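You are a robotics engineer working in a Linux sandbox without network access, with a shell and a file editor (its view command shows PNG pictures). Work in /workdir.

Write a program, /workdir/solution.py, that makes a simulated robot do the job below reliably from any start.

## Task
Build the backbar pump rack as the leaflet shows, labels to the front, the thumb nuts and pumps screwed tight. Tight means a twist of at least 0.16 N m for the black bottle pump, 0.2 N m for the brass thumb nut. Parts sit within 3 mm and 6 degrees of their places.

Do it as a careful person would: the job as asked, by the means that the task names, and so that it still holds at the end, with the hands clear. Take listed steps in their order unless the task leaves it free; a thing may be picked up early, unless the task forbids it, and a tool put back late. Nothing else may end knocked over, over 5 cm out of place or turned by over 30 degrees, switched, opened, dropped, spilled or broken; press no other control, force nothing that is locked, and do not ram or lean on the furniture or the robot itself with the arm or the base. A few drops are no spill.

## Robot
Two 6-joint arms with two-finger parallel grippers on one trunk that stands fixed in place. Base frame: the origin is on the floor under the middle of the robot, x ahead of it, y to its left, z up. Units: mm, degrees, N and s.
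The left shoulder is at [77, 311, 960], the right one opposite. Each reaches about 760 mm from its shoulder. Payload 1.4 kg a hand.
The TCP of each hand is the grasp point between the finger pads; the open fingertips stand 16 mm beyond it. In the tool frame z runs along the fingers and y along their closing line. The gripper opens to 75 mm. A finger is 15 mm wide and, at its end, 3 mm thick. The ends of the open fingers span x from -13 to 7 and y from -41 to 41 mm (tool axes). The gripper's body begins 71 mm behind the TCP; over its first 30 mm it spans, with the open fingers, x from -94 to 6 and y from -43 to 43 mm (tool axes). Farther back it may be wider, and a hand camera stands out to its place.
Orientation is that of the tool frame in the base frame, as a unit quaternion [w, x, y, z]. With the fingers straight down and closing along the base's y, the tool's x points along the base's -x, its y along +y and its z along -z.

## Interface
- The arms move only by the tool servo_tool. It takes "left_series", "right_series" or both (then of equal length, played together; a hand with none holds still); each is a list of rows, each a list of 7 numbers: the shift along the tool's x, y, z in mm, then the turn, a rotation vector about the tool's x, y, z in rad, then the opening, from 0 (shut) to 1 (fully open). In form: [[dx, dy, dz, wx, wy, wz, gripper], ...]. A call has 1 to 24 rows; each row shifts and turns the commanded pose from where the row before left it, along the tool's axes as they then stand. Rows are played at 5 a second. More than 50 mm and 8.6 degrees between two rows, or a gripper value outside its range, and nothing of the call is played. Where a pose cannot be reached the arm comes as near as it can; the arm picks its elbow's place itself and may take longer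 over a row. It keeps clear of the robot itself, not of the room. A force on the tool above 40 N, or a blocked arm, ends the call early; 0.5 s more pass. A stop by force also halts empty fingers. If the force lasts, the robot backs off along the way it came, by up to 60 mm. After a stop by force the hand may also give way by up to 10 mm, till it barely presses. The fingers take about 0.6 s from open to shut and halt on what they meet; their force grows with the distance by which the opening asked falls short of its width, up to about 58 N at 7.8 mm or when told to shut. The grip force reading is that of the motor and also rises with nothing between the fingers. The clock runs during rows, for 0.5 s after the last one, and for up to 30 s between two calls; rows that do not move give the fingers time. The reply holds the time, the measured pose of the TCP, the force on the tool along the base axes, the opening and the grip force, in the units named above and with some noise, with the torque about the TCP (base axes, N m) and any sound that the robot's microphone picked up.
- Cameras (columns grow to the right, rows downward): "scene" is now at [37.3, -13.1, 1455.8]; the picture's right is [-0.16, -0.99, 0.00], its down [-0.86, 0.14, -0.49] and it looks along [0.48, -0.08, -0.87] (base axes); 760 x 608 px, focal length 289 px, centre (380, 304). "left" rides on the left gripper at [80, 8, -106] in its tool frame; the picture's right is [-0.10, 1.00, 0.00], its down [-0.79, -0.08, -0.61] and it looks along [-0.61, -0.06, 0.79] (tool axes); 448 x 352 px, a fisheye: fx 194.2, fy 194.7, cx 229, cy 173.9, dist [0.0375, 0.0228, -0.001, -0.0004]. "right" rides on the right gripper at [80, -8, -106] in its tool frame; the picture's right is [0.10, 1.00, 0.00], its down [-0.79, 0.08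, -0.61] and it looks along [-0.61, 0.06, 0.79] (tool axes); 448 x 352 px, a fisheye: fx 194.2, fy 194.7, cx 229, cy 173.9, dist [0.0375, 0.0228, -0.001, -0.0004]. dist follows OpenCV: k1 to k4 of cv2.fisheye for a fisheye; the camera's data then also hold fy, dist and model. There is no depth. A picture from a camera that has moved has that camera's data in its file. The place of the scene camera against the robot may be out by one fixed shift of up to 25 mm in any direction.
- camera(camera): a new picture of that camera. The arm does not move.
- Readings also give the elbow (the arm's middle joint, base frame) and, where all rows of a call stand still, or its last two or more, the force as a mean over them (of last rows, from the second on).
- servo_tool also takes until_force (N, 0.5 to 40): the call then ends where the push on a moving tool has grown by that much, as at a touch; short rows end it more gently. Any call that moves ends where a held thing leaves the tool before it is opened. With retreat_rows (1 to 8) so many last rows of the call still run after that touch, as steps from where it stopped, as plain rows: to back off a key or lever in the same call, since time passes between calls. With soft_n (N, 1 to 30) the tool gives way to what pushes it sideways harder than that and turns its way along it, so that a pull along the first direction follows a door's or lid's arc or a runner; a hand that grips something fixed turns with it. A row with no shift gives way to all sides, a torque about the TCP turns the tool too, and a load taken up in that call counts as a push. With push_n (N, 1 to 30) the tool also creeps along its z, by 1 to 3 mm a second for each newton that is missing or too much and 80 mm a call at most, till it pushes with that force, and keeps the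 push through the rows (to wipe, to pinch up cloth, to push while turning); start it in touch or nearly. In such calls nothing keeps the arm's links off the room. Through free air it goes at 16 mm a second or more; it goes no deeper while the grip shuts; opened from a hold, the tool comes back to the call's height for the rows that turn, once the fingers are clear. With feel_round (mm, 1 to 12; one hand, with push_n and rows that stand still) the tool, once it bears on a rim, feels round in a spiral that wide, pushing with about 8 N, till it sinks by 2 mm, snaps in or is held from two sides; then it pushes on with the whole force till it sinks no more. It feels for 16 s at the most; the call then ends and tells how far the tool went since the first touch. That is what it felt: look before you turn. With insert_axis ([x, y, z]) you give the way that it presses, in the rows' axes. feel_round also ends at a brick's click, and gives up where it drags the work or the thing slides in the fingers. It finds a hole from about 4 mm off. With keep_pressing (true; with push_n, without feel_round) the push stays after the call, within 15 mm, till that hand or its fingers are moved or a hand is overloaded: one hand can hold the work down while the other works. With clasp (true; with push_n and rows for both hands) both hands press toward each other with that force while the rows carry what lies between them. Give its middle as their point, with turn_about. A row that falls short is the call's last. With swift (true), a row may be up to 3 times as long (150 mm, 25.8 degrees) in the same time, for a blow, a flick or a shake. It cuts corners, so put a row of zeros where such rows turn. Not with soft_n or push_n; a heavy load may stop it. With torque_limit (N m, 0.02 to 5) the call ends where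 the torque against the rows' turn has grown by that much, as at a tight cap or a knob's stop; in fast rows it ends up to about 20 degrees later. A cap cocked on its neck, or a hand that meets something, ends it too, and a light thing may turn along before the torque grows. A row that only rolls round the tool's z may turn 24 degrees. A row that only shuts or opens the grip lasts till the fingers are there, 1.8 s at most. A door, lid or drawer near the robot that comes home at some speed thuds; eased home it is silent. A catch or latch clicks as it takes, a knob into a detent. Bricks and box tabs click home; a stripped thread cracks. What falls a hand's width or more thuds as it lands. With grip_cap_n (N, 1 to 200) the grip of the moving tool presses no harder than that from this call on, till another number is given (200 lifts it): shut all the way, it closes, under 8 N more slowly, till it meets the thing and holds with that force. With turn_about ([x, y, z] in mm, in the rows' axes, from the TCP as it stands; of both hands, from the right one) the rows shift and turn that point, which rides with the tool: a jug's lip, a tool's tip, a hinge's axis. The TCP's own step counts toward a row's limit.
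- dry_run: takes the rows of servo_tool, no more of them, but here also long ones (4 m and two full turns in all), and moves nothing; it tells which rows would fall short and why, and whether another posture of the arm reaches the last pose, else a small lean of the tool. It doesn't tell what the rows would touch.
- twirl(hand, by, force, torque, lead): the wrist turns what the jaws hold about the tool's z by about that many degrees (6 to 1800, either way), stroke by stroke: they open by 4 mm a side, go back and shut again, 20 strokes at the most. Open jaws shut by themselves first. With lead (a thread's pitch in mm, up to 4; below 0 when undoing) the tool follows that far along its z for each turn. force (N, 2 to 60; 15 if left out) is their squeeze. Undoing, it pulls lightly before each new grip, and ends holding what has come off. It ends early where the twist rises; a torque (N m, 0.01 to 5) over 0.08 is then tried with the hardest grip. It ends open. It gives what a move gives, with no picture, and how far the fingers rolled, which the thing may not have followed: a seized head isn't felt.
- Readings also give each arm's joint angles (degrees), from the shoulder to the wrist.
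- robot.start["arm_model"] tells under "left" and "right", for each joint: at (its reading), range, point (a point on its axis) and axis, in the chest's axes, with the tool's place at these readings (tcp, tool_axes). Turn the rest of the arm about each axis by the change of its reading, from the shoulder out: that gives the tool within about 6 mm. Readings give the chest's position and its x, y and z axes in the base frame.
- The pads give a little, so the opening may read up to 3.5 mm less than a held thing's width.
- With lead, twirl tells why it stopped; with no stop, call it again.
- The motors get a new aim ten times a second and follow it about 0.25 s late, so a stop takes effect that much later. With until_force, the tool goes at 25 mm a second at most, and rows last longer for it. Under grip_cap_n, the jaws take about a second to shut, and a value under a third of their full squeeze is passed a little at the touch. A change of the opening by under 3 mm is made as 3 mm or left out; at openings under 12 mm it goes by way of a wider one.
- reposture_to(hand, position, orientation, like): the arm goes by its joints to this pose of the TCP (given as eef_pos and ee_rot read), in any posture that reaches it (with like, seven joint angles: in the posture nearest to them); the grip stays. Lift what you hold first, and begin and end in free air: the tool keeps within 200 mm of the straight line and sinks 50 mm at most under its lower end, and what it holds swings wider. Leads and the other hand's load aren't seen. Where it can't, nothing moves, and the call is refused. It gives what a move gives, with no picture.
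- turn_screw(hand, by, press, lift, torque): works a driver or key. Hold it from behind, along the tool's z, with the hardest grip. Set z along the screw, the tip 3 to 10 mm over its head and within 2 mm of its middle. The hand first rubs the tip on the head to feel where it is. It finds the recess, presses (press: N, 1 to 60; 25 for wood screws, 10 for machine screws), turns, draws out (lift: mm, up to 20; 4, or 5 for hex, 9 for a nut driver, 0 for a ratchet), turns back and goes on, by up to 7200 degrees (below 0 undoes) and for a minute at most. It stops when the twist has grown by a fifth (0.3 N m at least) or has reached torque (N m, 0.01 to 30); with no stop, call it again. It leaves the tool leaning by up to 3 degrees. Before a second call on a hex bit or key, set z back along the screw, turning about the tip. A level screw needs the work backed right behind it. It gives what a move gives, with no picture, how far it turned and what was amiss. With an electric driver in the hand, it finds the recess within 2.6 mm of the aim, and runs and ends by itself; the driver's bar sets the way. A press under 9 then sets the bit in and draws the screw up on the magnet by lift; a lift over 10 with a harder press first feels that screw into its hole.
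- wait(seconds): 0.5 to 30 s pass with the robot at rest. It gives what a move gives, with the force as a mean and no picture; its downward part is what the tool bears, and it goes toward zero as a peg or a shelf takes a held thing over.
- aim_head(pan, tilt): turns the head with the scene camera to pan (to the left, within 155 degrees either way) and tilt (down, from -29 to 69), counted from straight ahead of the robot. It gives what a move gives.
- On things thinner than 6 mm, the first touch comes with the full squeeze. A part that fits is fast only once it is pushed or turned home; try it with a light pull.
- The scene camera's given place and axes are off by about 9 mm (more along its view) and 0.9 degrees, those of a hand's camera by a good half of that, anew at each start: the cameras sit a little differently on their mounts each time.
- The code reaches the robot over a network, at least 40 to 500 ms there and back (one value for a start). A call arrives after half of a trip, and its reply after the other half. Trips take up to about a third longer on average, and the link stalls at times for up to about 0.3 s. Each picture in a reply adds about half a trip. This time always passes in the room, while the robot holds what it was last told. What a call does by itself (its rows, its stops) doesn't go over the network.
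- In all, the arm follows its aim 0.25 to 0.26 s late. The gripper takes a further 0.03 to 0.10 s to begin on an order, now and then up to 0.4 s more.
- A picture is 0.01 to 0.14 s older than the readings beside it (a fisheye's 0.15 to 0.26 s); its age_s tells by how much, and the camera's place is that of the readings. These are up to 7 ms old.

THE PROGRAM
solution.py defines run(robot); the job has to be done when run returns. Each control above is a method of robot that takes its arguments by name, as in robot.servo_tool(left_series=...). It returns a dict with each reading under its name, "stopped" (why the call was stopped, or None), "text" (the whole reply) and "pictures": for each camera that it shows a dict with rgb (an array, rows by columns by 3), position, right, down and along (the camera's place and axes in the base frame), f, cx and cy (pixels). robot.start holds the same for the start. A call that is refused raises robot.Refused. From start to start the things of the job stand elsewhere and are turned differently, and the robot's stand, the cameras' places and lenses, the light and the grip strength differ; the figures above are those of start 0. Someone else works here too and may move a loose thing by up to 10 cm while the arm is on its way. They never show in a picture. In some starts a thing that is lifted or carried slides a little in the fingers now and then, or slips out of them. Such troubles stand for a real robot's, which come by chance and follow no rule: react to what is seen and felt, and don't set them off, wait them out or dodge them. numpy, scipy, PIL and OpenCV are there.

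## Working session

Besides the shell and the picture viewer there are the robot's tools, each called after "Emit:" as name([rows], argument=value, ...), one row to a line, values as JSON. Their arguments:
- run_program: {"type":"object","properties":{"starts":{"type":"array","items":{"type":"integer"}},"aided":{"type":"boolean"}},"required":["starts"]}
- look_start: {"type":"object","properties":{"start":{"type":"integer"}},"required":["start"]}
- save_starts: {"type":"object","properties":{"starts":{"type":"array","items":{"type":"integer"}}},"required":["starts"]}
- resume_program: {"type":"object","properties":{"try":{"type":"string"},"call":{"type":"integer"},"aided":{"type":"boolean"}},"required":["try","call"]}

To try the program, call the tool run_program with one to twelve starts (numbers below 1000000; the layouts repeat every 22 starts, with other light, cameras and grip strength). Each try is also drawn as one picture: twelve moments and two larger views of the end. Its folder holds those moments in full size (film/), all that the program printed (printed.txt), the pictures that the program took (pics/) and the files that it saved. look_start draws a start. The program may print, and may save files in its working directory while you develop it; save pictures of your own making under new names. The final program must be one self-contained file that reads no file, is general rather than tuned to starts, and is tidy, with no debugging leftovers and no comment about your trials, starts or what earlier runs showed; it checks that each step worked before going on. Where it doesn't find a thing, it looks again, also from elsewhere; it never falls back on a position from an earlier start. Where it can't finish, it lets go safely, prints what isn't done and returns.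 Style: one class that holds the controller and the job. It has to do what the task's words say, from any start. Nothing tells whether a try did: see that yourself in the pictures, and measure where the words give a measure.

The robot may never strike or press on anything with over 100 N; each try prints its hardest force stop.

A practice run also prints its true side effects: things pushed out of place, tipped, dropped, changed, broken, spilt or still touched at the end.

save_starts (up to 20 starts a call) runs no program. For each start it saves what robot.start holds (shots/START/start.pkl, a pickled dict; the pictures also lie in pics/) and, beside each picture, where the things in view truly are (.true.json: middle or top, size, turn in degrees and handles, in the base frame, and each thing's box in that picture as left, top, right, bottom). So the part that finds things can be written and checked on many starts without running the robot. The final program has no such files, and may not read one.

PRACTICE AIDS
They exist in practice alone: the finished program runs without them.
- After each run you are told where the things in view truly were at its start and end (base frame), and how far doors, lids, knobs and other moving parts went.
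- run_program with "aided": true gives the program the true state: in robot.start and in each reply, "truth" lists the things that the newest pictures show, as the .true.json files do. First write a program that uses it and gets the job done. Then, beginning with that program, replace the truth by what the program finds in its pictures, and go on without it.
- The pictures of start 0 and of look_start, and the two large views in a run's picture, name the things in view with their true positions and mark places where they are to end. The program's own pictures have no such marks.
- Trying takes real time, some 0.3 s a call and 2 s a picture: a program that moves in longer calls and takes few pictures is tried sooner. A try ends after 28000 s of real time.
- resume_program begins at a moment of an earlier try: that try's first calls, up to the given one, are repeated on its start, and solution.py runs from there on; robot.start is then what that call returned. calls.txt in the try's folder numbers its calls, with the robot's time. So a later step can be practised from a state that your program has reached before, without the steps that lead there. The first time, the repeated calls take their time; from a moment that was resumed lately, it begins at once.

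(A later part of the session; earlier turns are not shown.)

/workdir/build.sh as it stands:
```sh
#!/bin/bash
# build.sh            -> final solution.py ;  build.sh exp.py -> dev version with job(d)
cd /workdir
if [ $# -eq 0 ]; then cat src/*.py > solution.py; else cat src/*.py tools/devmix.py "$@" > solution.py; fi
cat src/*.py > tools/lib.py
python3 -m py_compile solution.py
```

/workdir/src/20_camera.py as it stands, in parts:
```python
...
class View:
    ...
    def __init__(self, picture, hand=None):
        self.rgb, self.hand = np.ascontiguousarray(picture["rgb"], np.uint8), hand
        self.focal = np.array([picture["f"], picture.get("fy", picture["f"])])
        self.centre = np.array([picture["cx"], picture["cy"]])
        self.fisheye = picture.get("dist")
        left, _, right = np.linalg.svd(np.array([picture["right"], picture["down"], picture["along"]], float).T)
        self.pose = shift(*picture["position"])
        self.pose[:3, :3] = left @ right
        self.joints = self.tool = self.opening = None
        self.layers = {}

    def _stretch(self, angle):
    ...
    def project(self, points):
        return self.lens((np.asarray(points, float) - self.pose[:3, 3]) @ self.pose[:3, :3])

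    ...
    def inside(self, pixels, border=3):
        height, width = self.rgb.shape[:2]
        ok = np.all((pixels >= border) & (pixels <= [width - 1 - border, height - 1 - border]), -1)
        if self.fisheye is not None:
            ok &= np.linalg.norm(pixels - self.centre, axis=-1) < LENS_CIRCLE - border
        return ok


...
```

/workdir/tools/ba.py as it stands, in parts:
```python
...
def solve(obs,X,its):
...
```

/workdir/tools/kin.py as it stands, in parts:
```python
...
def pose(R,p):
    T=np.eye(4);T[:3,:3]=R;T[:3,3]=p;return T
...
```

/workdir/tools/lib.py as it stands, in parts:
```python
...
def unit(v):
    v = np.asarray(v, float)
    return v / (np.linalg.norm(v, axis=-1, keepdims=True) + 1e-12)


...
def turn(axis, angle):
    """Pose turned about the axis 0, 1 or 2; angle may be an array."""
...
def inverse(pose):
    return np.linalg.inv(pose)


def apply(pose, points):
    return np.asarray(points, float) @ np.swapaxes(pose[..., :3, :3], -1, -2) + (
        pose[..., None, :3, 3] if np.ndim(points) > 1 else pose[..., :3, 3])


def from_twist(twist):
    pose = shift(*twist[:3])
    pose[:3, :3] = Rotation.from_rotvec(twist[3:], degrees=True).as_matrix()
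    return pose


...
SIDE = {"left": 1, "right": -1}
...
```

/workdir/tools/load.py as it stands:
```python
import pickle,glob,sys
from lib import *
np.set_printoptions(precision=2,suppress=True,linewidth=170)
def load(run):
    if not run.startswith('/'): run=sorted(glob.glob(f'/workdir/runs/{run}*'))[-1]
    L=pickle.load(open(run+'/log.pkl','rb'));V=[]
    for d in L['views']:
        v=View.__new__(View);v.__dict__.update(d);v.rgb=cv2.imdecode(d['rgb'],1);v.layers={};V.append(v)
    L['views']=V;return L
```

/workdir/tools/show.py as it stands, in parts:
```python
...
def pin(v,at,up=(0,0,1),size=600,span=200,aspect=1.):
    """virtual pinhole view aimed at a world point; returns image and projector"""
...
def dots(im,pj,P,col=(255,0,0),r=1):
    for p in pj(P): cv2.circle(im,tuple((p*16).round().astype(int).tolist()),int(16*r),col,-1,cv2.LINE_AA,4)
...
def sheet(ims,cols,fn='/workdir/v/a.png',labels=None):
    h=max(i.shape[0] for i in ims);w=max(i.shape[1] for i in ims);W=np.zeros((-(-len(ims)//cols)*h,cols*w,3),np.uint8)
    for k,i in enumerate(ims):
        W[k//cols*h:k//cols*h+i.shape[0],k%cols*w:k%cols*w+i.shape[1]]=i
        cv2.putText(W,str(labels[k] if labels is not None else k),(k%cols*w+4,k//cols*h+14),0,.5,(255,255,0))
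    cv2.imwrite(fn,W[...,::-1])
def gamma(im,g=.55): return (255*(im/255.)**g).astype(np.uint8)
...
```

View /workdir/v/a.png

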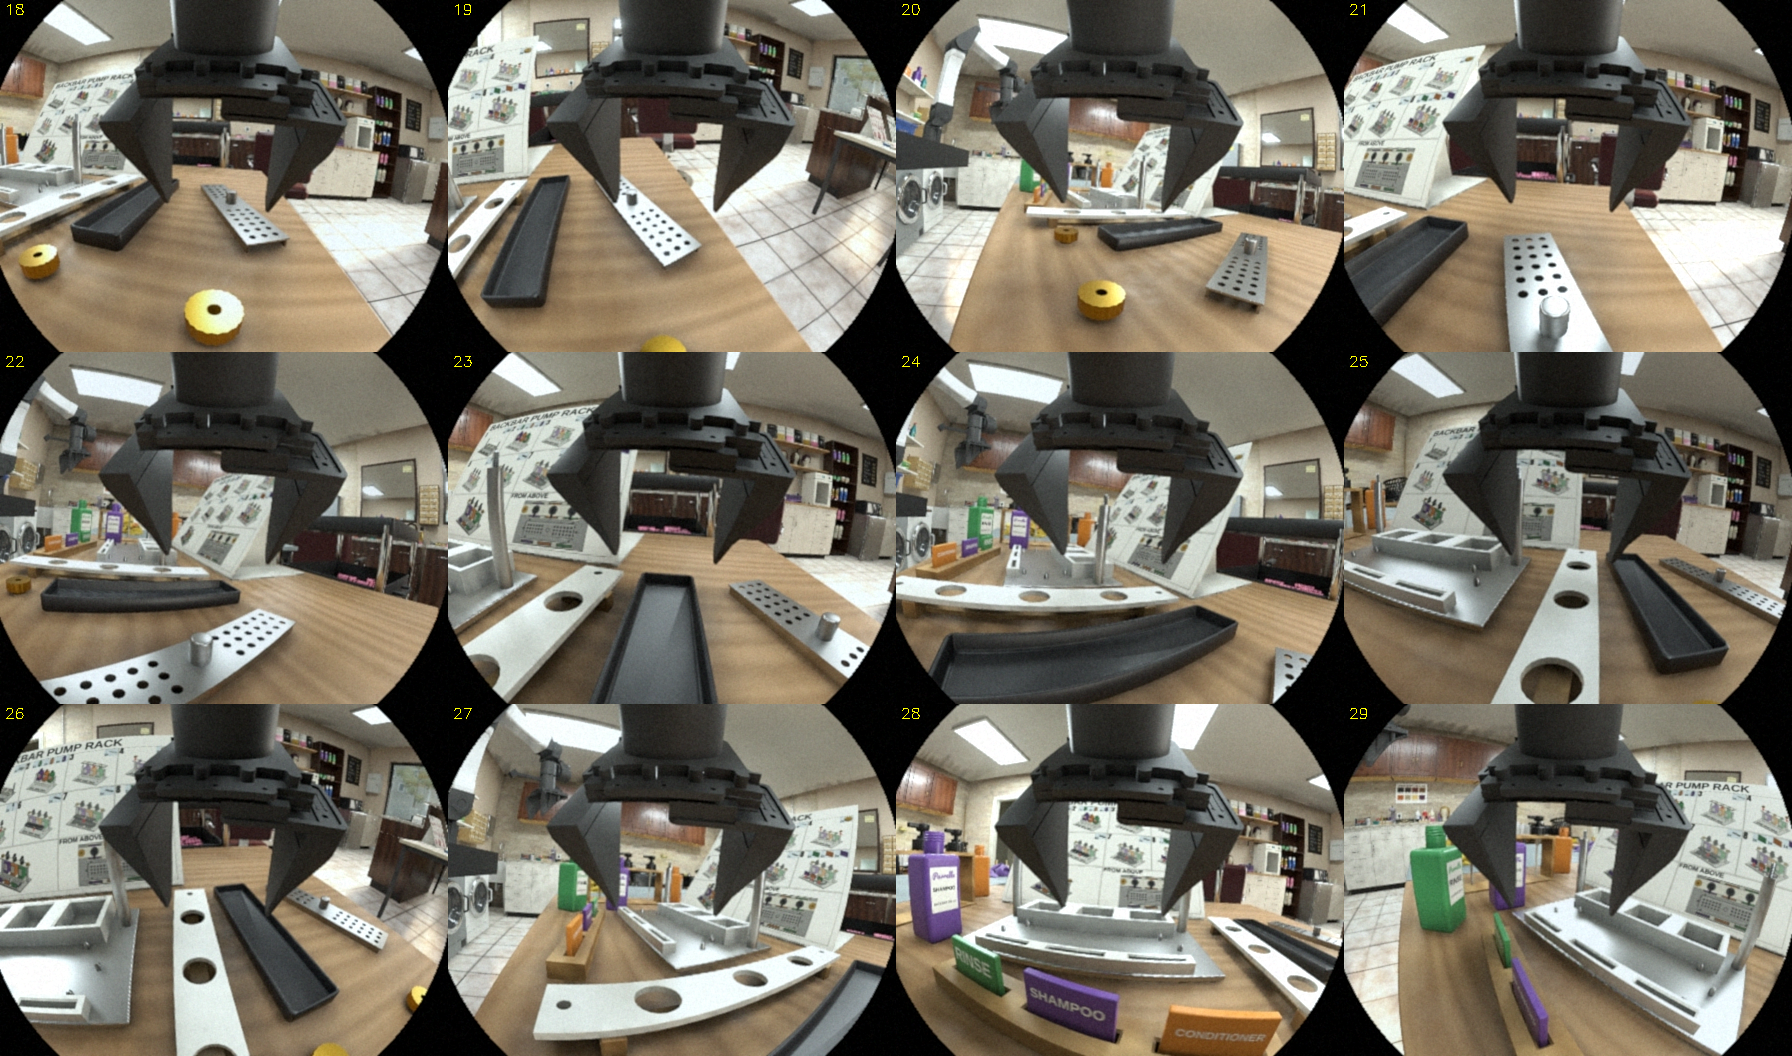

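View /workdir/v/b.png

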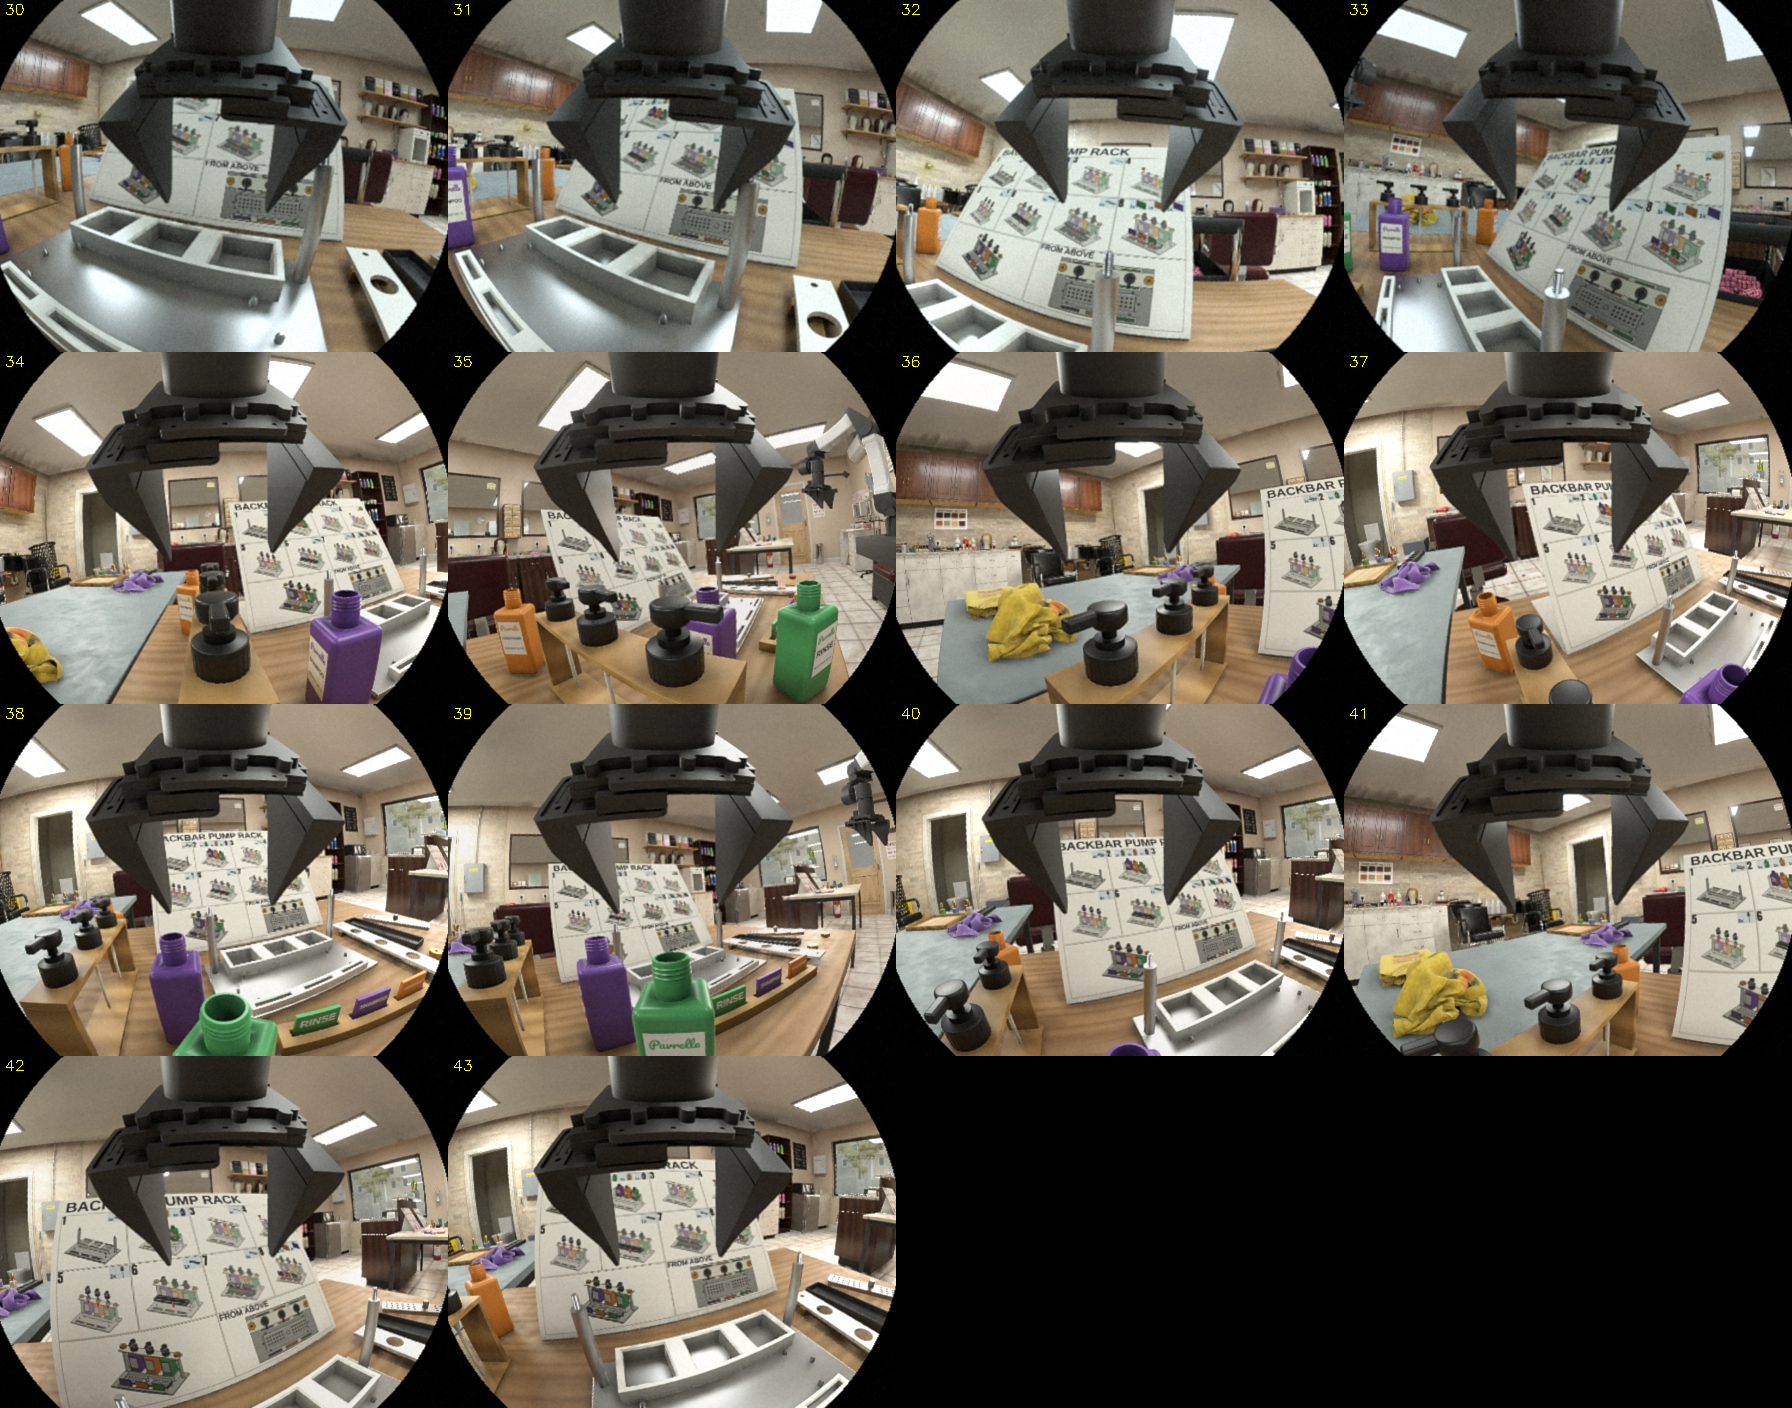

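```bash
cd /workdir && cat > tools/t.py <<'E'
from show import *
V=pickle.load(open('/workdir/v/views010.pkl','rb'))
ims=[]
for i,at,span in [(35,(479,348,860),75),(36,(479,348,860),75),(34,(479,348,860),75),(39,(411,222,835),90),(34,(512,245,830),110),(33,(615,-55,850),60),(18,(429,-301,747),50),(21,(591,-307,750),70),(20,(520,-330,750),90),(23,(660,-200,750),90),(28,(433,49,760),90),(30,(590,-25,750),90)]:
    ims.append(gamma(pin(V[i],at,size=440,span=span)[0],.7))
sheet(ims,4)
E
rm -f v/a.png v/b.png; python3 tools/t.py
```

```text
(no output)
```

View /workdir/v/a.png

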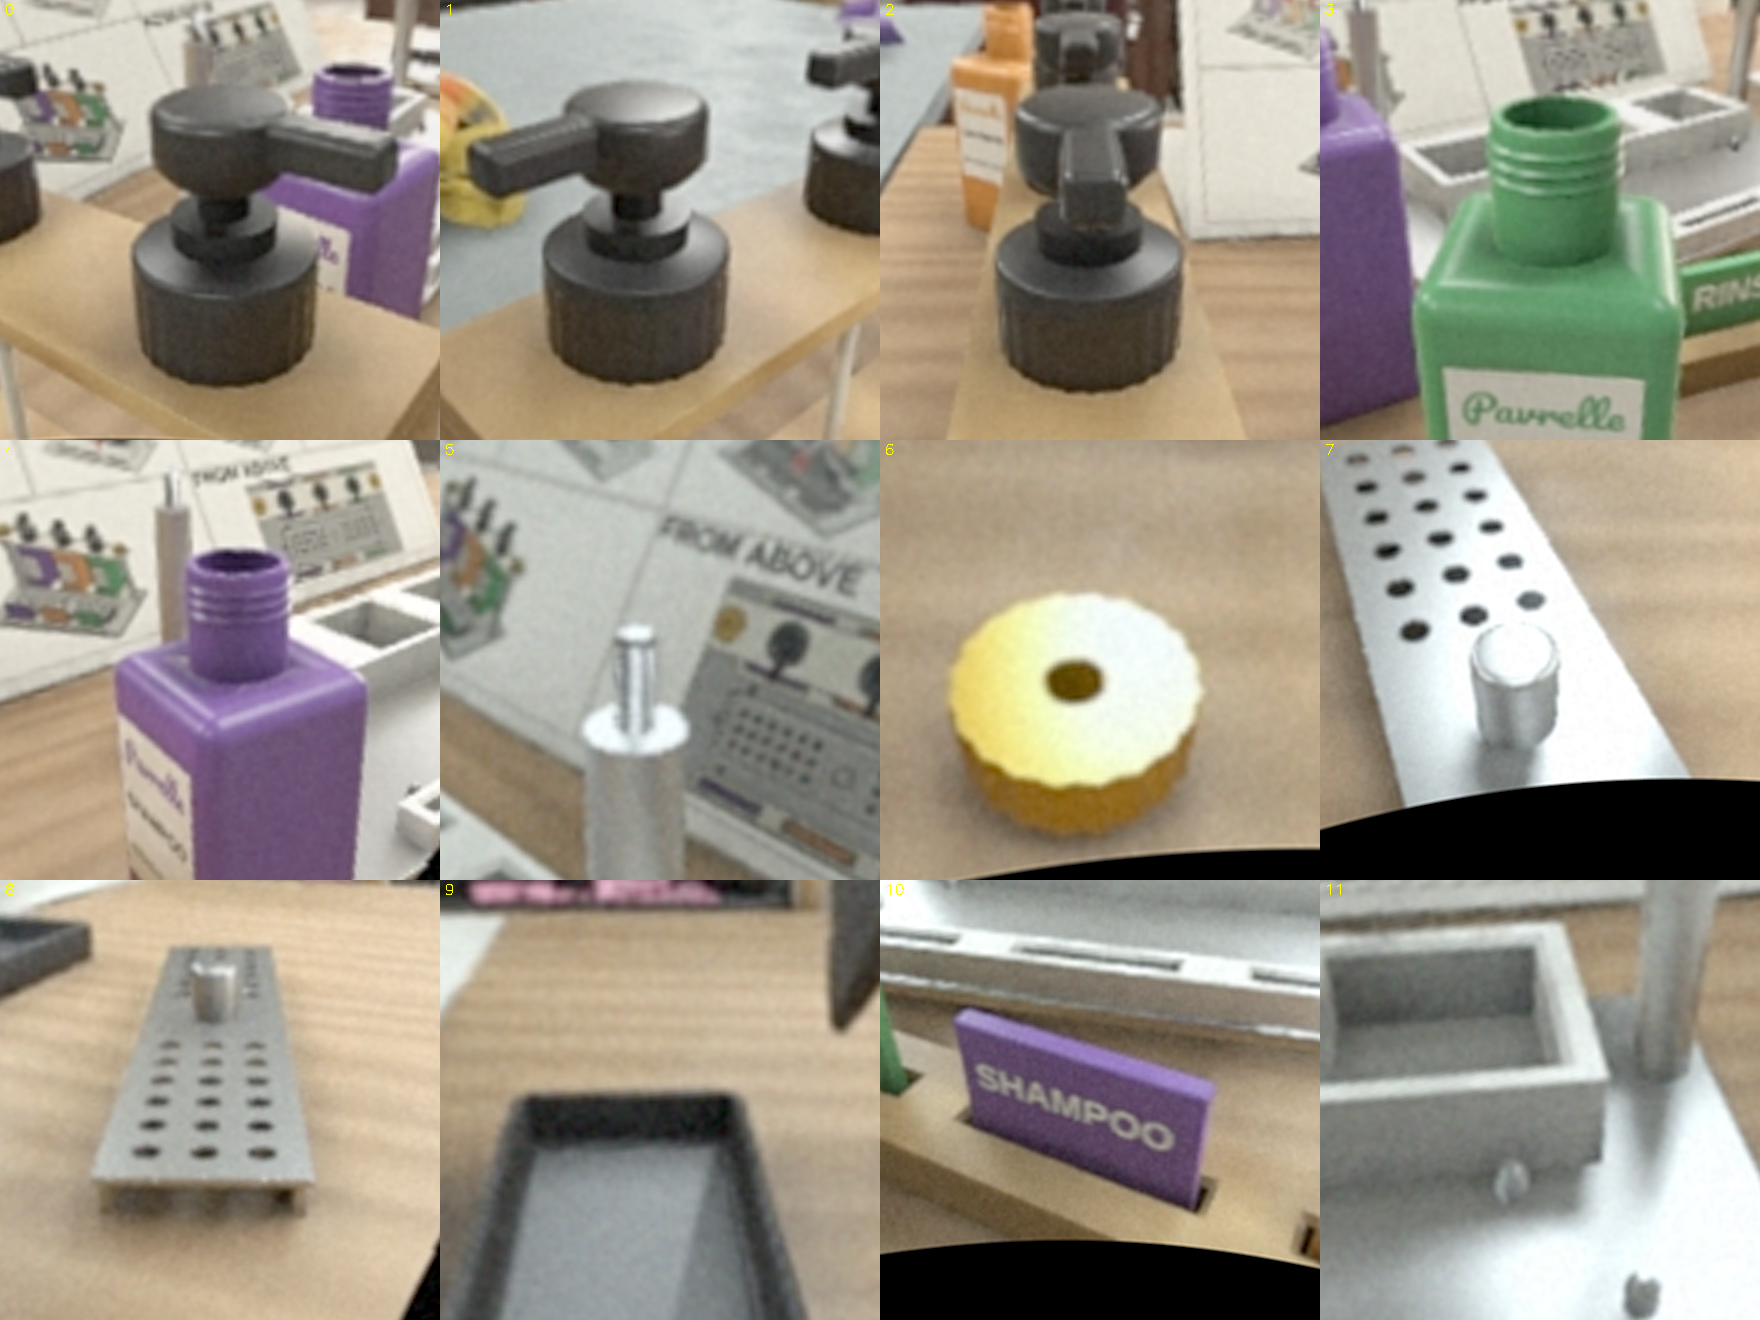

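```bash
cd /workdir && cat > src/30_shapes.py <<'E'
# ------------------------------------------------------------------ shapes

class Shape:
    """Convex solids for hiding and bumping, and samples along the edges for fitting.

    A sample is a point, its edge's direction, the two faces that meet there and the edge's radius.
    """

    def __init__(self, colour=None):
        self.colour, self.solids, self.samples = colour, np.zeros((0, 10, 4)), np.zeros((0, 13))
        self.skin = np.zeros((0, 3))

    def solid(self, normals, corners):
        planes = np.c_[unit(normals), np.max(unit(normals) @ np.transpose(corners), axis=1)]
        self.solids = np.r_[self.solids, np.resize(planes, (1, 10, 4))]
        for a, b in itertools.combinations(np.asarray(corners, float), 2):
            if np.all(np.abs(np.array([a, b]) @ planes[:, :3].T - planes[:, 3]) < 0.5, axis=0).sum() >= 2:
                self.skin = np.r_[self.skin, np.linspace(a, b, 2 + int(np.linalg.norm(b - a) / 9))]
        return self

    def edge(self, points, direction, face, other, radius=0.0):
        columns = np.broadcast_arrays(points, direction, face, other)
        self.samples = np.r_[self.samples, np.c_[np.hstack(columns), np.full(len(points), radius)]]
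        return self

    def line(self, start, end, face, other, radius=0.0):
        start, end = np.asarray(start, float), np.asarray(end, float)
        count = self.count(np.linalg.norm(end - start))
        points = start + (np.arange(count)[:, None] + 0.5) / count * (end - start)
        return self.edge(points, unit(end - start), face, other, radius)

    @staticmethod
    def count(length):
        return int(np.ceil(1.3 * np.sqrt(length)))

    def block(self, *spans):
        return self.solid(np.r_[np.eye(3), -np.eye(3)], list(itertools.product(*spans)))

    def outline(self, *spans, radius=0.0, corner=0.0, sense=1, axes=(0, 1, 2), ends=(0, 1)):
        """Edges of a box; radius rounds them all, corner the upright ones; sense -1 makes it a recess."""
        spans = np.array(spans, float)
        for axis in axes:
            i, j = (axis + 1) % 3, (axis + 2) % 3
            rounding = max(radius, corner) if axis == 2 else radius
            for a, b in itertools.product((0, 1), repeat=2):
                if axis != 2 and (a if i == 2 else b) not in ends:
                    continue
                faces = np.eye(3)[[i, j]] * [[2 * a - 1], [2 * b - 1]]
                middle = spans[i, a] * np.eye(3)[i] + spans[j, b] * np.eye(3)[j] - rounding * faces.sum(0)
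                short = radius if axis == 2 else max(radius, corner)
                start, end = middle + np.outer(spans[axis] + [short, -short], np.eye(3)[axis])
                self.line(start, end, *(faces * [sense, sense, 1]), rounding)
        return self

    def box(self, *spans, **rounding):
        return self.block(*spans).outline(*spans, **rounding)

    def recess(self, xs, ys, top, corner=0.0):
        return self.outline(xs, ys, (top, top), corner=corner, sense=-1, axes=(0, 1), ends=(1,))

    def rim(self, x, y, z, radius, face=1, sense=1):
        angle = np.linspace(0, 2 * np.pi, 2 * self.count(2 * np.pi * radius), endpoint=False)
        out = np.c_[np.cos(angle), np.sin(angle), 0 * angle]
        return self.edge([x, y, z] + radius * out, np.cross(Z, out), face * Z, sense * out)

    def prism(self, x, y, zs, radius):
        out = apply(turn(2, np.arange(8) * 45.0), X)
        corners = apply(turn(2, np.arange(8) * 45.0 + 22.5), 1.04 * radius * X)
        return self.solid(np.r_[out, [Z, -Z]], np.r_[corners + [x, y, zs[0]], corners + [x, y, zs[1]]])

    def rod(self, x, y, zs, radius, rims=(0, 1)):
        for side in (1, -1):
            self.line([x, y, zs[::side][0]], [x, y, zs[::side][1]], 0 * Z, 0 * Z, radius)
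        for end in rims:
            self.rim(x, y, zs[end], radius, 2 * end - 1)
        return self.prism(x, y, zs, radius)


def about(middle, size):
    return middle - size / 2, middle + size / 2


class Part:
    """A thing with a shape and a pose."""

    def __init__(self, name, shape, pose):
        self.name, self.shape, self.pose = name, shape, pose

    def planes(self, grown=0.0):
        normals = self.shape.solids[..., :3] @ self.pose[:3, :3].T
        return np.concatenate([normals, (self.shape.solids[..., 3] + normals @ self.pose[:3, 3] + grown)[..., None]], -1)


E
cat > src/40_fitting.py <<'E'
# ------------------------------------------------------------------ fitting shapes to pictures

def ramp(value, start, end):
    return np.clip((value - start) / (end - start), 0, 1)


def likeness(rgb, colour):
    """How well pixels go with a colour, from 0 to 1."""
    red, green, blue = np.moveaxis(np.log(rgb.astype(np.float32) + 6), -1, 0)
    warm, cool = red - green, blue - green
    if colour == "purple":
        return ramp(cool, 0.12, 0.3) * ramp(warm, 0.0, 0.15)
    if colour == "green":
        return ramp(warm, -0.15, -0.35) * ramp(cool, 0.05, -0.1)
    if colour == "orange":
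        return ramp(warm, 0.25, 0.4) * ramp(cool, -0.5, -0.7)
    if colour == "brass":
        return np.maximum(ramp(cool, -0.45, -0.75), ramp(green, 5.3, 5.45))
    if colour == "wood":
        return ramp(warm - cool, 0.3, 0.5)
    grey = ramp(np.abs(warm - cool), 0.5, 0.3) * ramp(np.abs(warm + cool), 0.5, 0.3)
    if colour == "black":
        return ramp(green, 4.9, 4.4) * np.maximum(grey, ramp(green, 3.9, 3.4))
    return grey * ramp(green, 3.7, 4.2)


def hidden(points, eye, planes, own=False):
    """Whether solids lie between points and the eye; own solids don't hide what lies in them."""
    if not len(planes) or not len(points):
        return np.zeros(len(points), bool)
    flat = planes.reshape(-1, 4).astype(np.float32)
    outside = points.astype(np.float32) @ flat[:, :3].T - flat[:, 3]
    rate = unit(eye - points).astype(np.float32) @ flat[:, :3].T
    meet = (-outside / np.where(np.abs(rate) < 1e-6, 1e-6, rate)).reshape(len(points), *planes.shape[:2])
    entering = (rate <= -1e-6).reshape(meet.shape)
    enter, leave = np.where(entering, meet, -1e6).max(2), np.where(entering, 1e6, meet).min(2)
    distance = np.linalg.norm(eye - points, axis=1, keepdims=True)
    return np.any((enter < leave) & ((enter if own else leave) > 0.8) & (enter < distance) & (leave < distance), 1)


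def contour(part, view, blockers):
    """The part's edges that the view should show: points, pixels, outward pixel normals, pixels per mm."""
    samples, eye = part.shape.samples, view.pose[:3, 3]
    direction, face, other = (samples[:, i:i + 3] @ part.pose[:3, :3].T for i in (3, 6, 9))
    axis, radius = apply(part.pose, samples[:, :3]), samples[:, 12]
    out = unit(np.cross(direction, eye - axis))
    out *= np.where(np.sum(out * (face + other), 1, keepdims=True) < 0, -1, 1)
    facing = [np.sum(f * unit(eye - axis - radius[:, None] * f), 1) for f in (face, other)]
    shows = np.where(radius > 0, facing[0] * facing[1] <= 0, np.maximum(*facing) > 0.05)
    slope = np.clip(radius / np.linalg.norm(np.cross(direction, eye - axis), axis=1), 0, 0.9)[:, None]
    toward = unit(eye - axis - direction * np.sum(direction * (eye - axis), 1, keepdims=True))
    points = axis + radius[:, None] * (out * np.sqrt(1 - slope ** 2) + toward * slope)
    pixels = view.project(points)
    index = np.flatnonzero(shows & view.inside(pixels))
    index = index[~hidden(points[index], eye, part.planes(-0.3), own=True)]
    others = [b.planes(-0.3) for b in blockers if b is not part] + [view.blind]
    index = index[~hidden(points[index], eye, np.concatenate(others))]
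    points, pixels = points[index], pixels[index]
    motion = np.stack([view.project(points + 0.05 * e) - pixels for e in np.eye(3)], -1) / 0.05
    along = np.einsum("nij,nj->ni", motion, direction[index])
    normal = unit(along[:, ::-1] * [1, -1])
    gain = np.einsum("ni,nij->nj", normal, motion)
    sign = np.where(np.sum(gain * out[index], 1, keepdims=True) < 0, -1, 1)
    return index, points, pixels, normal * sign, gain * sign


def edge_strength(view, pixels, normal, reach, colour):
    """How much of an edge there is at half-pixel steps across each sample."""
    steps = np.arange(-2 * reach - 4, 2 * reach + 5)[None, :, None] / 2
    across = (pixels[:, None] + steps * normal[:, None]).astype(np.float32)
    along = (normal[:, None, ::-1] * [1, -1]).astype(np.float32)
    rgb = view.rgb.astype(np.float32)
    profile = sum(cv2.remap(rgb, across + k * along, None, cv2.INTER_CUBIC, borderMode=cv2.BORDER_REPLICATE)
                  for k in (-1.1, 0, 1.1)).clip(0) / 3
    slope = 2 * np.sqrt(np.mean(ndimage.gaussian_filter1d(profile, 1.1, axis=1, order=1) ** 2, 2))[:, 4:-4]
    peak = np.ones(slope.shape, bool)
    peak[:, [0, -1]] = False
    peak[:, 1:-1] = (slope[:, 1:-1] >= slope[:, :-2]) & (slope[:, 1:-1] > slope[:, 2:])
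    before, after = np.roll(slope, 1, 1), np.roll(slope, -1, 1)
    place = steps[:, 4:-4, 0] + 0.25 * (before - after) / np.minimum(before + after - 2 * slope, -1e-6)
    gate = likeness(profile, colour) if colour else np.ones(profile.shape[:2])
    gate = 0.15 + 0.85 * np.maximum(gate[:, 1:-7], gate[:, 2:-6])
    return np.where(peak, place, 0), peak * gate * slope ** 2 / (slope ** 2 + 7 ** 2) * (slope > 2.5) * view.inside(across[:, 4:-4])


def fit(loose, parts, views, blockers=(), rounds=3):
    """Moves what is loose till the parts' edges lie on those in the views.

    loose lists groups as (parts or views, the frame they move in, spread of that twist).
    Gives for each part the share and the number of its samples that were found, and the twists' doubt.
    """
    spread = np.concatenate([group[2] for group in loose]) + 1e-4
    state, random = np.zeros(len(spread)), np.random.default_rng(0)
    for stage in range(rounds):
        sights = [(part, view, *contour(part, view, list(parts) + list(blockers))) for part in parts for view in views]
        sights = [s for s in sights if len(s[2])]
        if not sights:
            return np.zeros(len(parts)), np.zeros(len(parts)), spread
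        slope = np.concatenate([np.hstack([
            (any(part is m for m in members) - any(view is m for m in members))
            * np.c_[gain @ frame[:3, :3], np.radians(np.cross(points - frame[:3, 3], gain)) @ frame[:3, :3]]
            for members, frame, _ in loose]) for part, view, _, points, _, _, gain in sights])
        width = np.percentile(np.linalg.norm(slope * spread, axis=1), 80) if stage == 0 else 0
        reach = int(np.clip(2.5 * width + 3, 3 if stage > 1 else 5, 40))
        place, strength = map(np.concatenate, zip(*[
            edge_strength(view, pixels, normal, reach, part.shape.colour) for part, view, _, _, pixels, normal, _ in sights]))
        step = search(slope, strength, spread, width, random) if width > 0.8 else np.zeros(len(spread))
        for blur in (1.2, 1.0, 0.8, 0.6, 0.5, 0.5):
            miss = place - (slope @ step)[:, None]
            belief = strength * np.exp(-0.5 * (miss / blur) ** 2)
            best = belief.argmax(1)[:, None]
            weight, miss = (np.take_along_axis(a, best, 1)[:, 0] for a in (belief, miss))
            normal = slope.T @ (weight[:, None] * slope) + np.diag(spread ** -2)
            step += np.linalg.solve(normal, slope.T @ (weight * miss) - (state + step) / spread ** 2)
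        state += step
        for (members, frame, _), twist in zip(loose, step.reshape(-1, 6)):
            for member in members:
                member.pose = frame @ from_twist(twist) @ inverse(frame) @ member.pose
    owner = np.concatenate([np.full(len(s[2]), [p is s[0] for p in parts].index(True)) for s in sights])
    found = np.bincount(owner, (strength * (np.abs(place - (slope @ step)[:, None]) < 0.9)).max(1), len(parts))
    return found / np.maximum(np.bincount(owner, minlength=len(parts)), 1), found, np.sqrt(np.diag(np.linalg.inv(normal)))


def search(slope, strength, spread, width, random):
    """The step that puts most samples on edges, by drawing ever closer round the best so far."""
    rows = random.permutation(len(slope))[:400]
    slope, strength, middle = slope[rows], strength[rows], strength.shape[1] // 2
    steps, scale = random.normal(size=(1500, len(spread))) * spread, 1.0
    while True:
        blur = max(0.7, 0.3 * width * scale)
        table = strength.copy()
        for k in range(1, int(5 * blur)):
            near = strength[:, k:], strength[:, :-k]
            for into, source in zip((table[:, :-k], table[:, k:]), near):
                np.maximum(into, source * np.exp(-0.125 * (k / blur) ** 2), out=into)
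        table[:, [0, -1]] = table.mean(1, keepdims=True)
        column = np.clip(np.rint(2 * steps @ slope.T).astype(int) + middle, 0, 2 * middle)
        score = table[np.arange(len(rows)), column].sum(1) - np.sum((steps / spread) ** 2, 1) * len(rows) / 400
        best = steps[np.argsort(-score)[:25]]
        if width * scale < 0.5:
            return best[0]
        scale *= 0.55
        steps = np.r_[best, np.repeat(best, 24, 0) + random.normal(size=(600, len(spread))) * spread * scale * 0.5]


E
python3 - <<'E'
import re
s=open('/workdir/src/20_camera.py').read()
s=s.replace("        self.layers = {}\n","        self.blind = np.zeros((0, 10, 4))\n")
open('/workdir/src/20_camera.py','w').write(s)
E
cat > tools/t.py <<'E'
from show import *
# gripper pictures: median of views, upright zoom
V=pickle.load(open('/workdir/v/views010.pkl','rb'))
ims=[]
for h in SIDE:
    W=[v for v in V if v.hand==h]
    m=np.percentile([v.rgb for v in W],60,axis=0).astype(np.uint8)
    ims.append(gamma(cv2.resize(m[130:,80:380],None,fx=3,fy=3,interpolation=cv2.INTER_CUBIC),.6))
sheet(ims,2)
E
./build.sh; rm -f v/a.png; python3 tools/t.py
```

```text
(no output)
```

View /workdir/v/a.png

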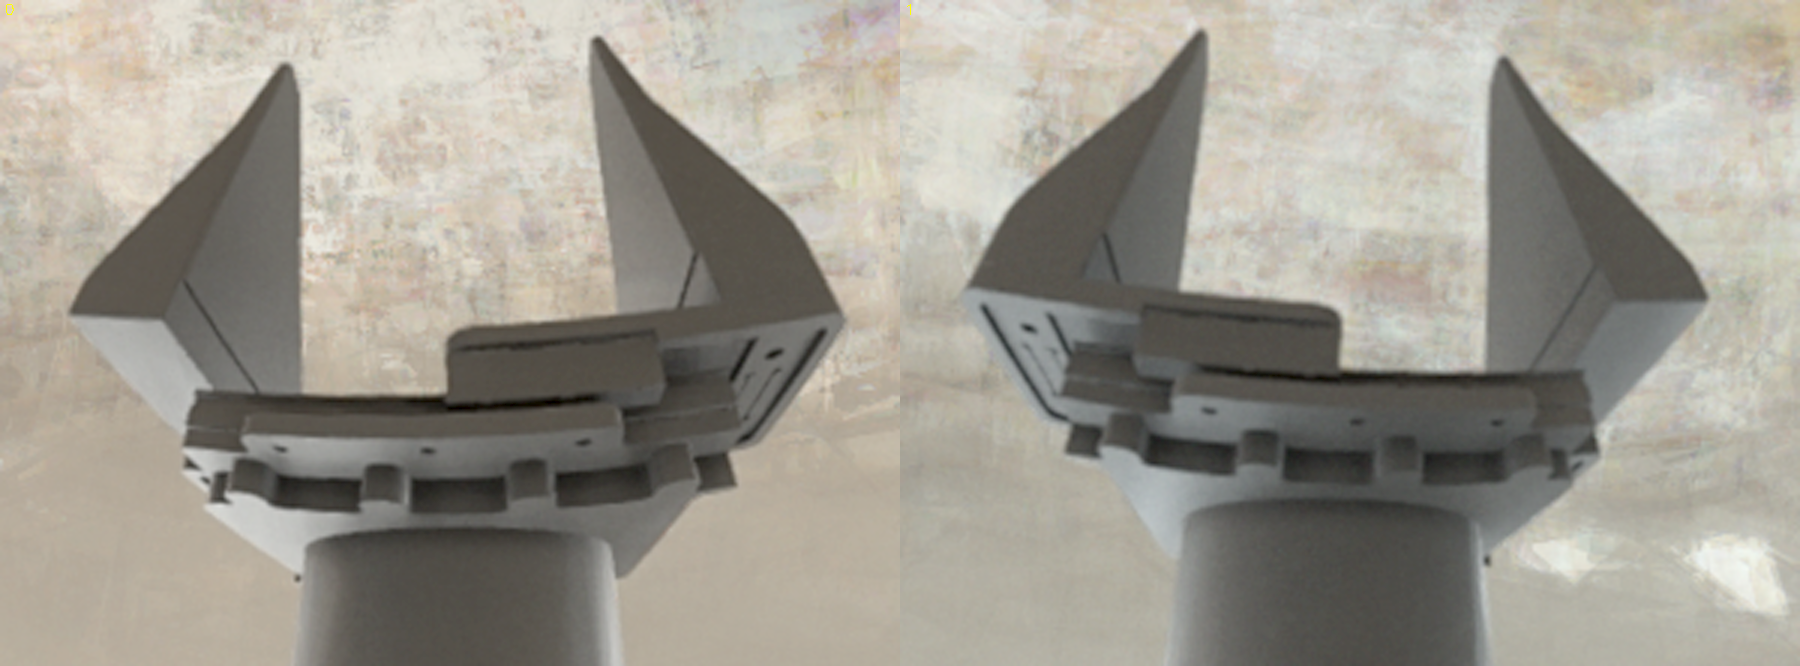

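```bash
cd /workdir && cat > tools/t.py <<'E'
from show import *
ims=[]
for f in ['010','13','1']:
  V=pickle.load(open(f'/workdir/v/views{f}.pkl','rb'))
  for h in SIDE:
    W=[v for v in V if v.hand==h][:18]
    m=np.percentile([v.rgb for v in W],60,axis=0).astype(np.uint8)
    M=np.mean([inverse(v.tool)@v.pose for v in W],0);print(f,h,M[:3,3],W[0].opening)
    v=W[0];v.pose=M;v.rgb=m
    # plane x=6
    z=np.arange(25,-75,-1/4);y=np.arange(-75,75,1/4)
    P=np.zeros((len(z),len(y),3));P[...,0]=6;P[...,1]=y[None];P[...,2]=z[:,None]
    uv=v.project(P).astype(np.float32);im=gamma(cv2.remap(m,uv,None,cv2.INTER_CUBIC),.6)
    for k in (16,0,-20,-40,-58): im[int((25-k)*4),::4]=(255,0,0)
    for k in (37.5,40.5,47.5,57.5,67.5):
        for s in (1,-1): im[::4,int((75+s*k)*4)]=(255,0,0)
    ims.append(im)
sheet(ims,2)
E
rm -f v/a.png; python3 tools/t.py
```

```text
010 left [  76.29   11.93 -109.2 ] 75.0
010 right [  75.82   -8.3  -115.76] 75.0
13 left [  87.15    7.91 -108.07] 75
13 right [  84.49   -9.93 -106.85] 75
1 left [  74.88    4.3  -105.8 ] 75
1 right [  75.85   -7.75 -105.5 ] 75
```

View /workdir/v/a.png

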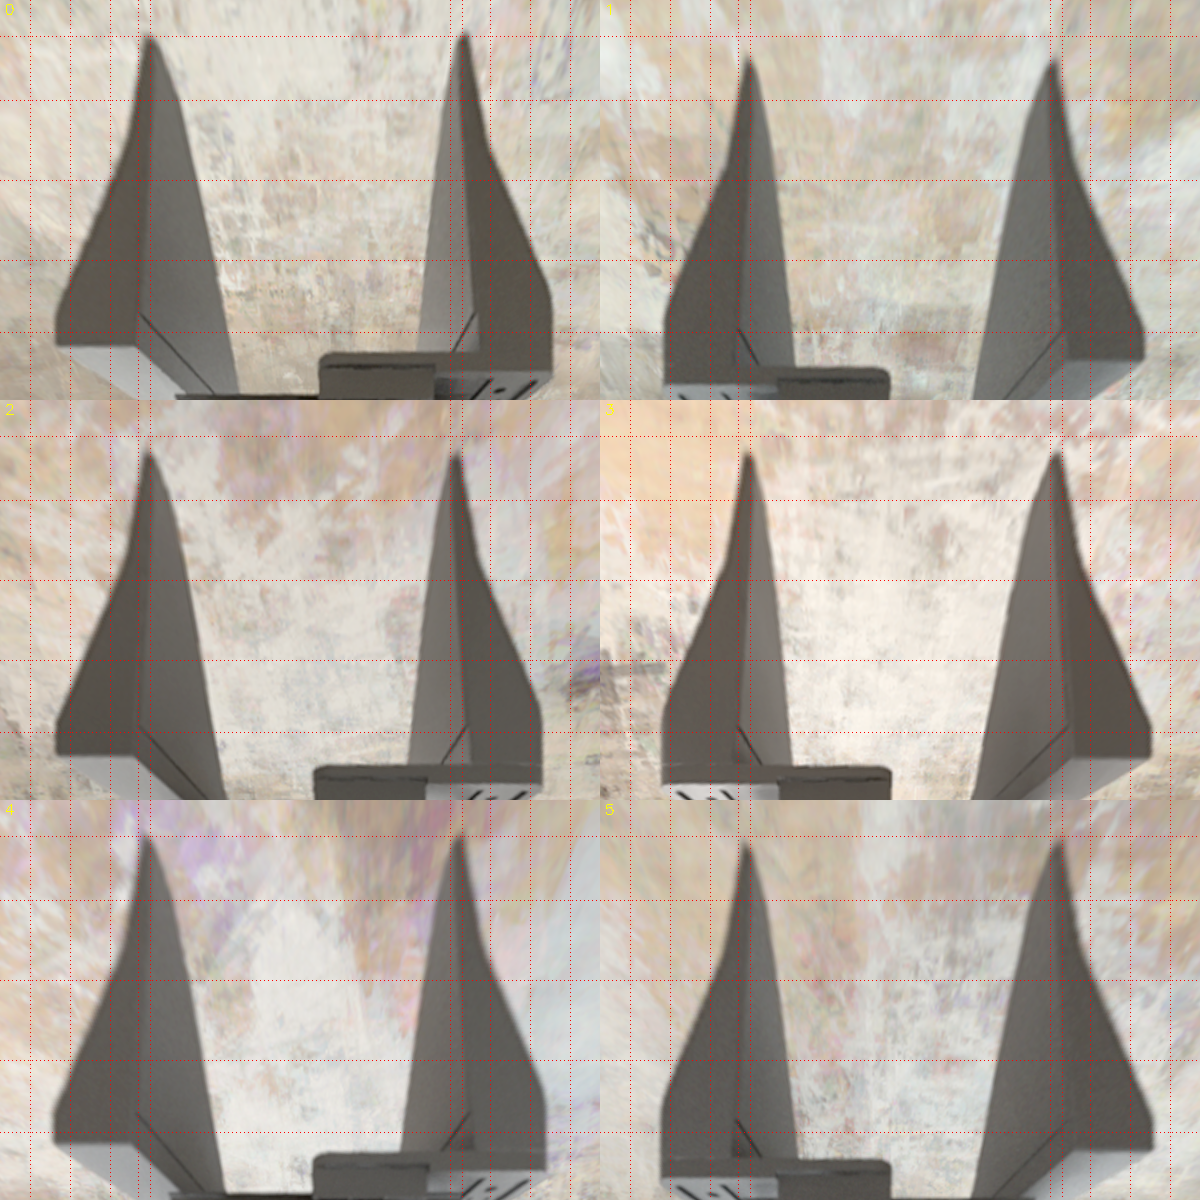

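```bash
cd /workdir && cat > tools/dims.py <<'E'
from show import *
_count=Shape.count
def build(make,D,counts=None):
    rec=[]
    def c(l):
        n=_count(l) if counts is None else counts[len(rec)]
        rec.append(n);return n
    Shape.count=staticmethod(c)
    try: s=make(D)
    finally: Shape.count=staticmethod(_count)
    return s,rec
def fit_dims(D,free,cases,its=5,prior=1.5,reach=3,verbose=True):
    """cases: list of dict(parts=[(Part,make)], views=[], loose=fn()->list, blockers=[], pairs=optional)"""
    D0=dict(D)
    for it in range(its):
        N=np.eye(len(free))/prior**2;b=np.array([D0[k]-D[k] for k in free])/prior**2;res=[];back=[];cache={}
        for c in cases:
            rows=[];parts=[p for p,_ in c['parts']]
            for p,make in c['parts']:
                if make not in cache:
                    s,cnt=build(make,D);cache[make]=s,np.array([(build(make,{**D,k:D[k]+.01},cnt)[0].samples-s.samples)/.01 for k in free])
                p.shape=cache[make][0]
            loose=c['loose']()
            for p,make in c['parts']:
                ds=cache[make][1]
                for v in c['views']:
                    if 'pairs' in c and not c['pairs'](p,v): continue
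                    idx,P,uv,n,g=contour(p,v,([] if 'pairs' in c else parts)+c.get('blockers',[]))
                    if not len(idx): continue
                    pl,st=edge_strength(v,uv,n,reach+2,p.shape.colour)
                    bl=max(.5,reach/2*(1-it/(its-2)))
                    be=st*np.exp(-.5*(pl/bl)**2);k=be.argmax(1);w=be[np.arange(len(k)),k];m=pl[np.arange(len(k)),k]
                    A=np.hstack([(any(p is x for x in M)-any(v is x for x in M))*np.c_[g@F[:3,:3],np.radians(np.cross(P-F[:3,3],g))@F[:3,:3]] for M,F,_ in loose])
                    B=np.einsum('knj,nj->nk',ds[:,idx,:3],g@p.pose[:3,:3])+ds[:,idx,12].T*np.linalg.norm(g,axis=1)[:,None]
                    rows.append((A,B,m,w))
            A,B,m,w=map(np.concatenate,zip(*rows));sp=np.concatenate([x[2] for x in loose])+1e-4
            st=c.setdefault('state',np.zeros(len(sp)));w=w/.5**2
            AA=A.T@(w[:,None]*A)+np.diag(sp**-2);AB=A.T@(w[:,None]*B);a=A.T@(w*m)-st/sp**2
            iA=np.linalg.inv(AA);N+=B.T@(w[:,None]*B)-AB.T@iA@AB;b+=B.T@(w*m)-AB.T@iA@a
            back.append((c,loose,iA,AB,a));res.append((np.sqrt(np.sum(w*m*m)/w.sum()),w.mean()*.25))
        d=np.linalg.solve(N,b)
        for k,x in zip(free,d): D[k]+=x
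        for c,loose,iA,AB,a in back:
            s=iA@(a-AB@d);c['state']=c['state']+s
            for (M,F,_),t in zip(loose,s.reshape(-1,6)):
                for x in M: x.pose=F@from_twist(t)@inverse(F)@x.pose
        if verbose: print(it,'rms,found',np.mean(res,0),'step',np.abs(d).max().round(2))
    sd=np.sqrt(np.diag(np.linalg.inv(N)))
    print('  '.join(f'{k}={D[k]:.2f}({s:.2f})' for k,s in zip(free,sd)))
    for c in cases:
        for p,make in c['parts']: p.shape=make(D)
def overlay(v,parts,at=None,span=150,size=450,blockers=(),g=.7):
    at=parts[0].pose[:3,3] if at is None else at
    im,pj=pin(v,at,size=size,span=span,up=(0,0,1) if abs(unit(at-v.pose[:3,3])[2])<.97 else (1,0,0));im=gamma(im,g)
    for p in parts:
        idx,P,uv,n,_=contour(p,v,list(parts)+list(blockers))
        if len(idx):
            pl,st=edge_strength(v,uv,n,3,p.shape.colour);ok=(st*(np.abs(pl)<.9)).max(1)>.3
            dots(im,pj,P[ok],(0,255,255),1);dots(im,pj,P[~ok],(255,0,0),1)
    return im
def getviews(f):
    V=pickle.load(open(f'/workdir/v/views{f}.pkl','rb'))
    for v in V: v.blind=np.zeros((0,10,4))
    return V
E
cat > tools/t.py <<'E'
from dims import *
L=load('009');V=L['views']
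for i,v in enumerate(V):
    if i>=17: print(i,v.hand,v.opening,hasattr(v,'other'))
W=[v for v in V if v.hand=='left'][-3:]
sheet([gamma(cv2.resize(v.rgb[130:,80:380],None,fx=3,fy=3,interpolation=cv2.INTER_CUBIC),.6) for v in W],2)
E
rm -f v/a.png; python3 tools/t.py
```

```text
17 right 75.0 False
18 right 75.0 True
19 left 75.0 False
20 right 75.0 True
21 left 0.0 False
22 right 75.0 True
23 left 30.0 False
24 right 75.0 True
25 right 75.0 True
26 right 75.0 True
27 right 75.0 True
```

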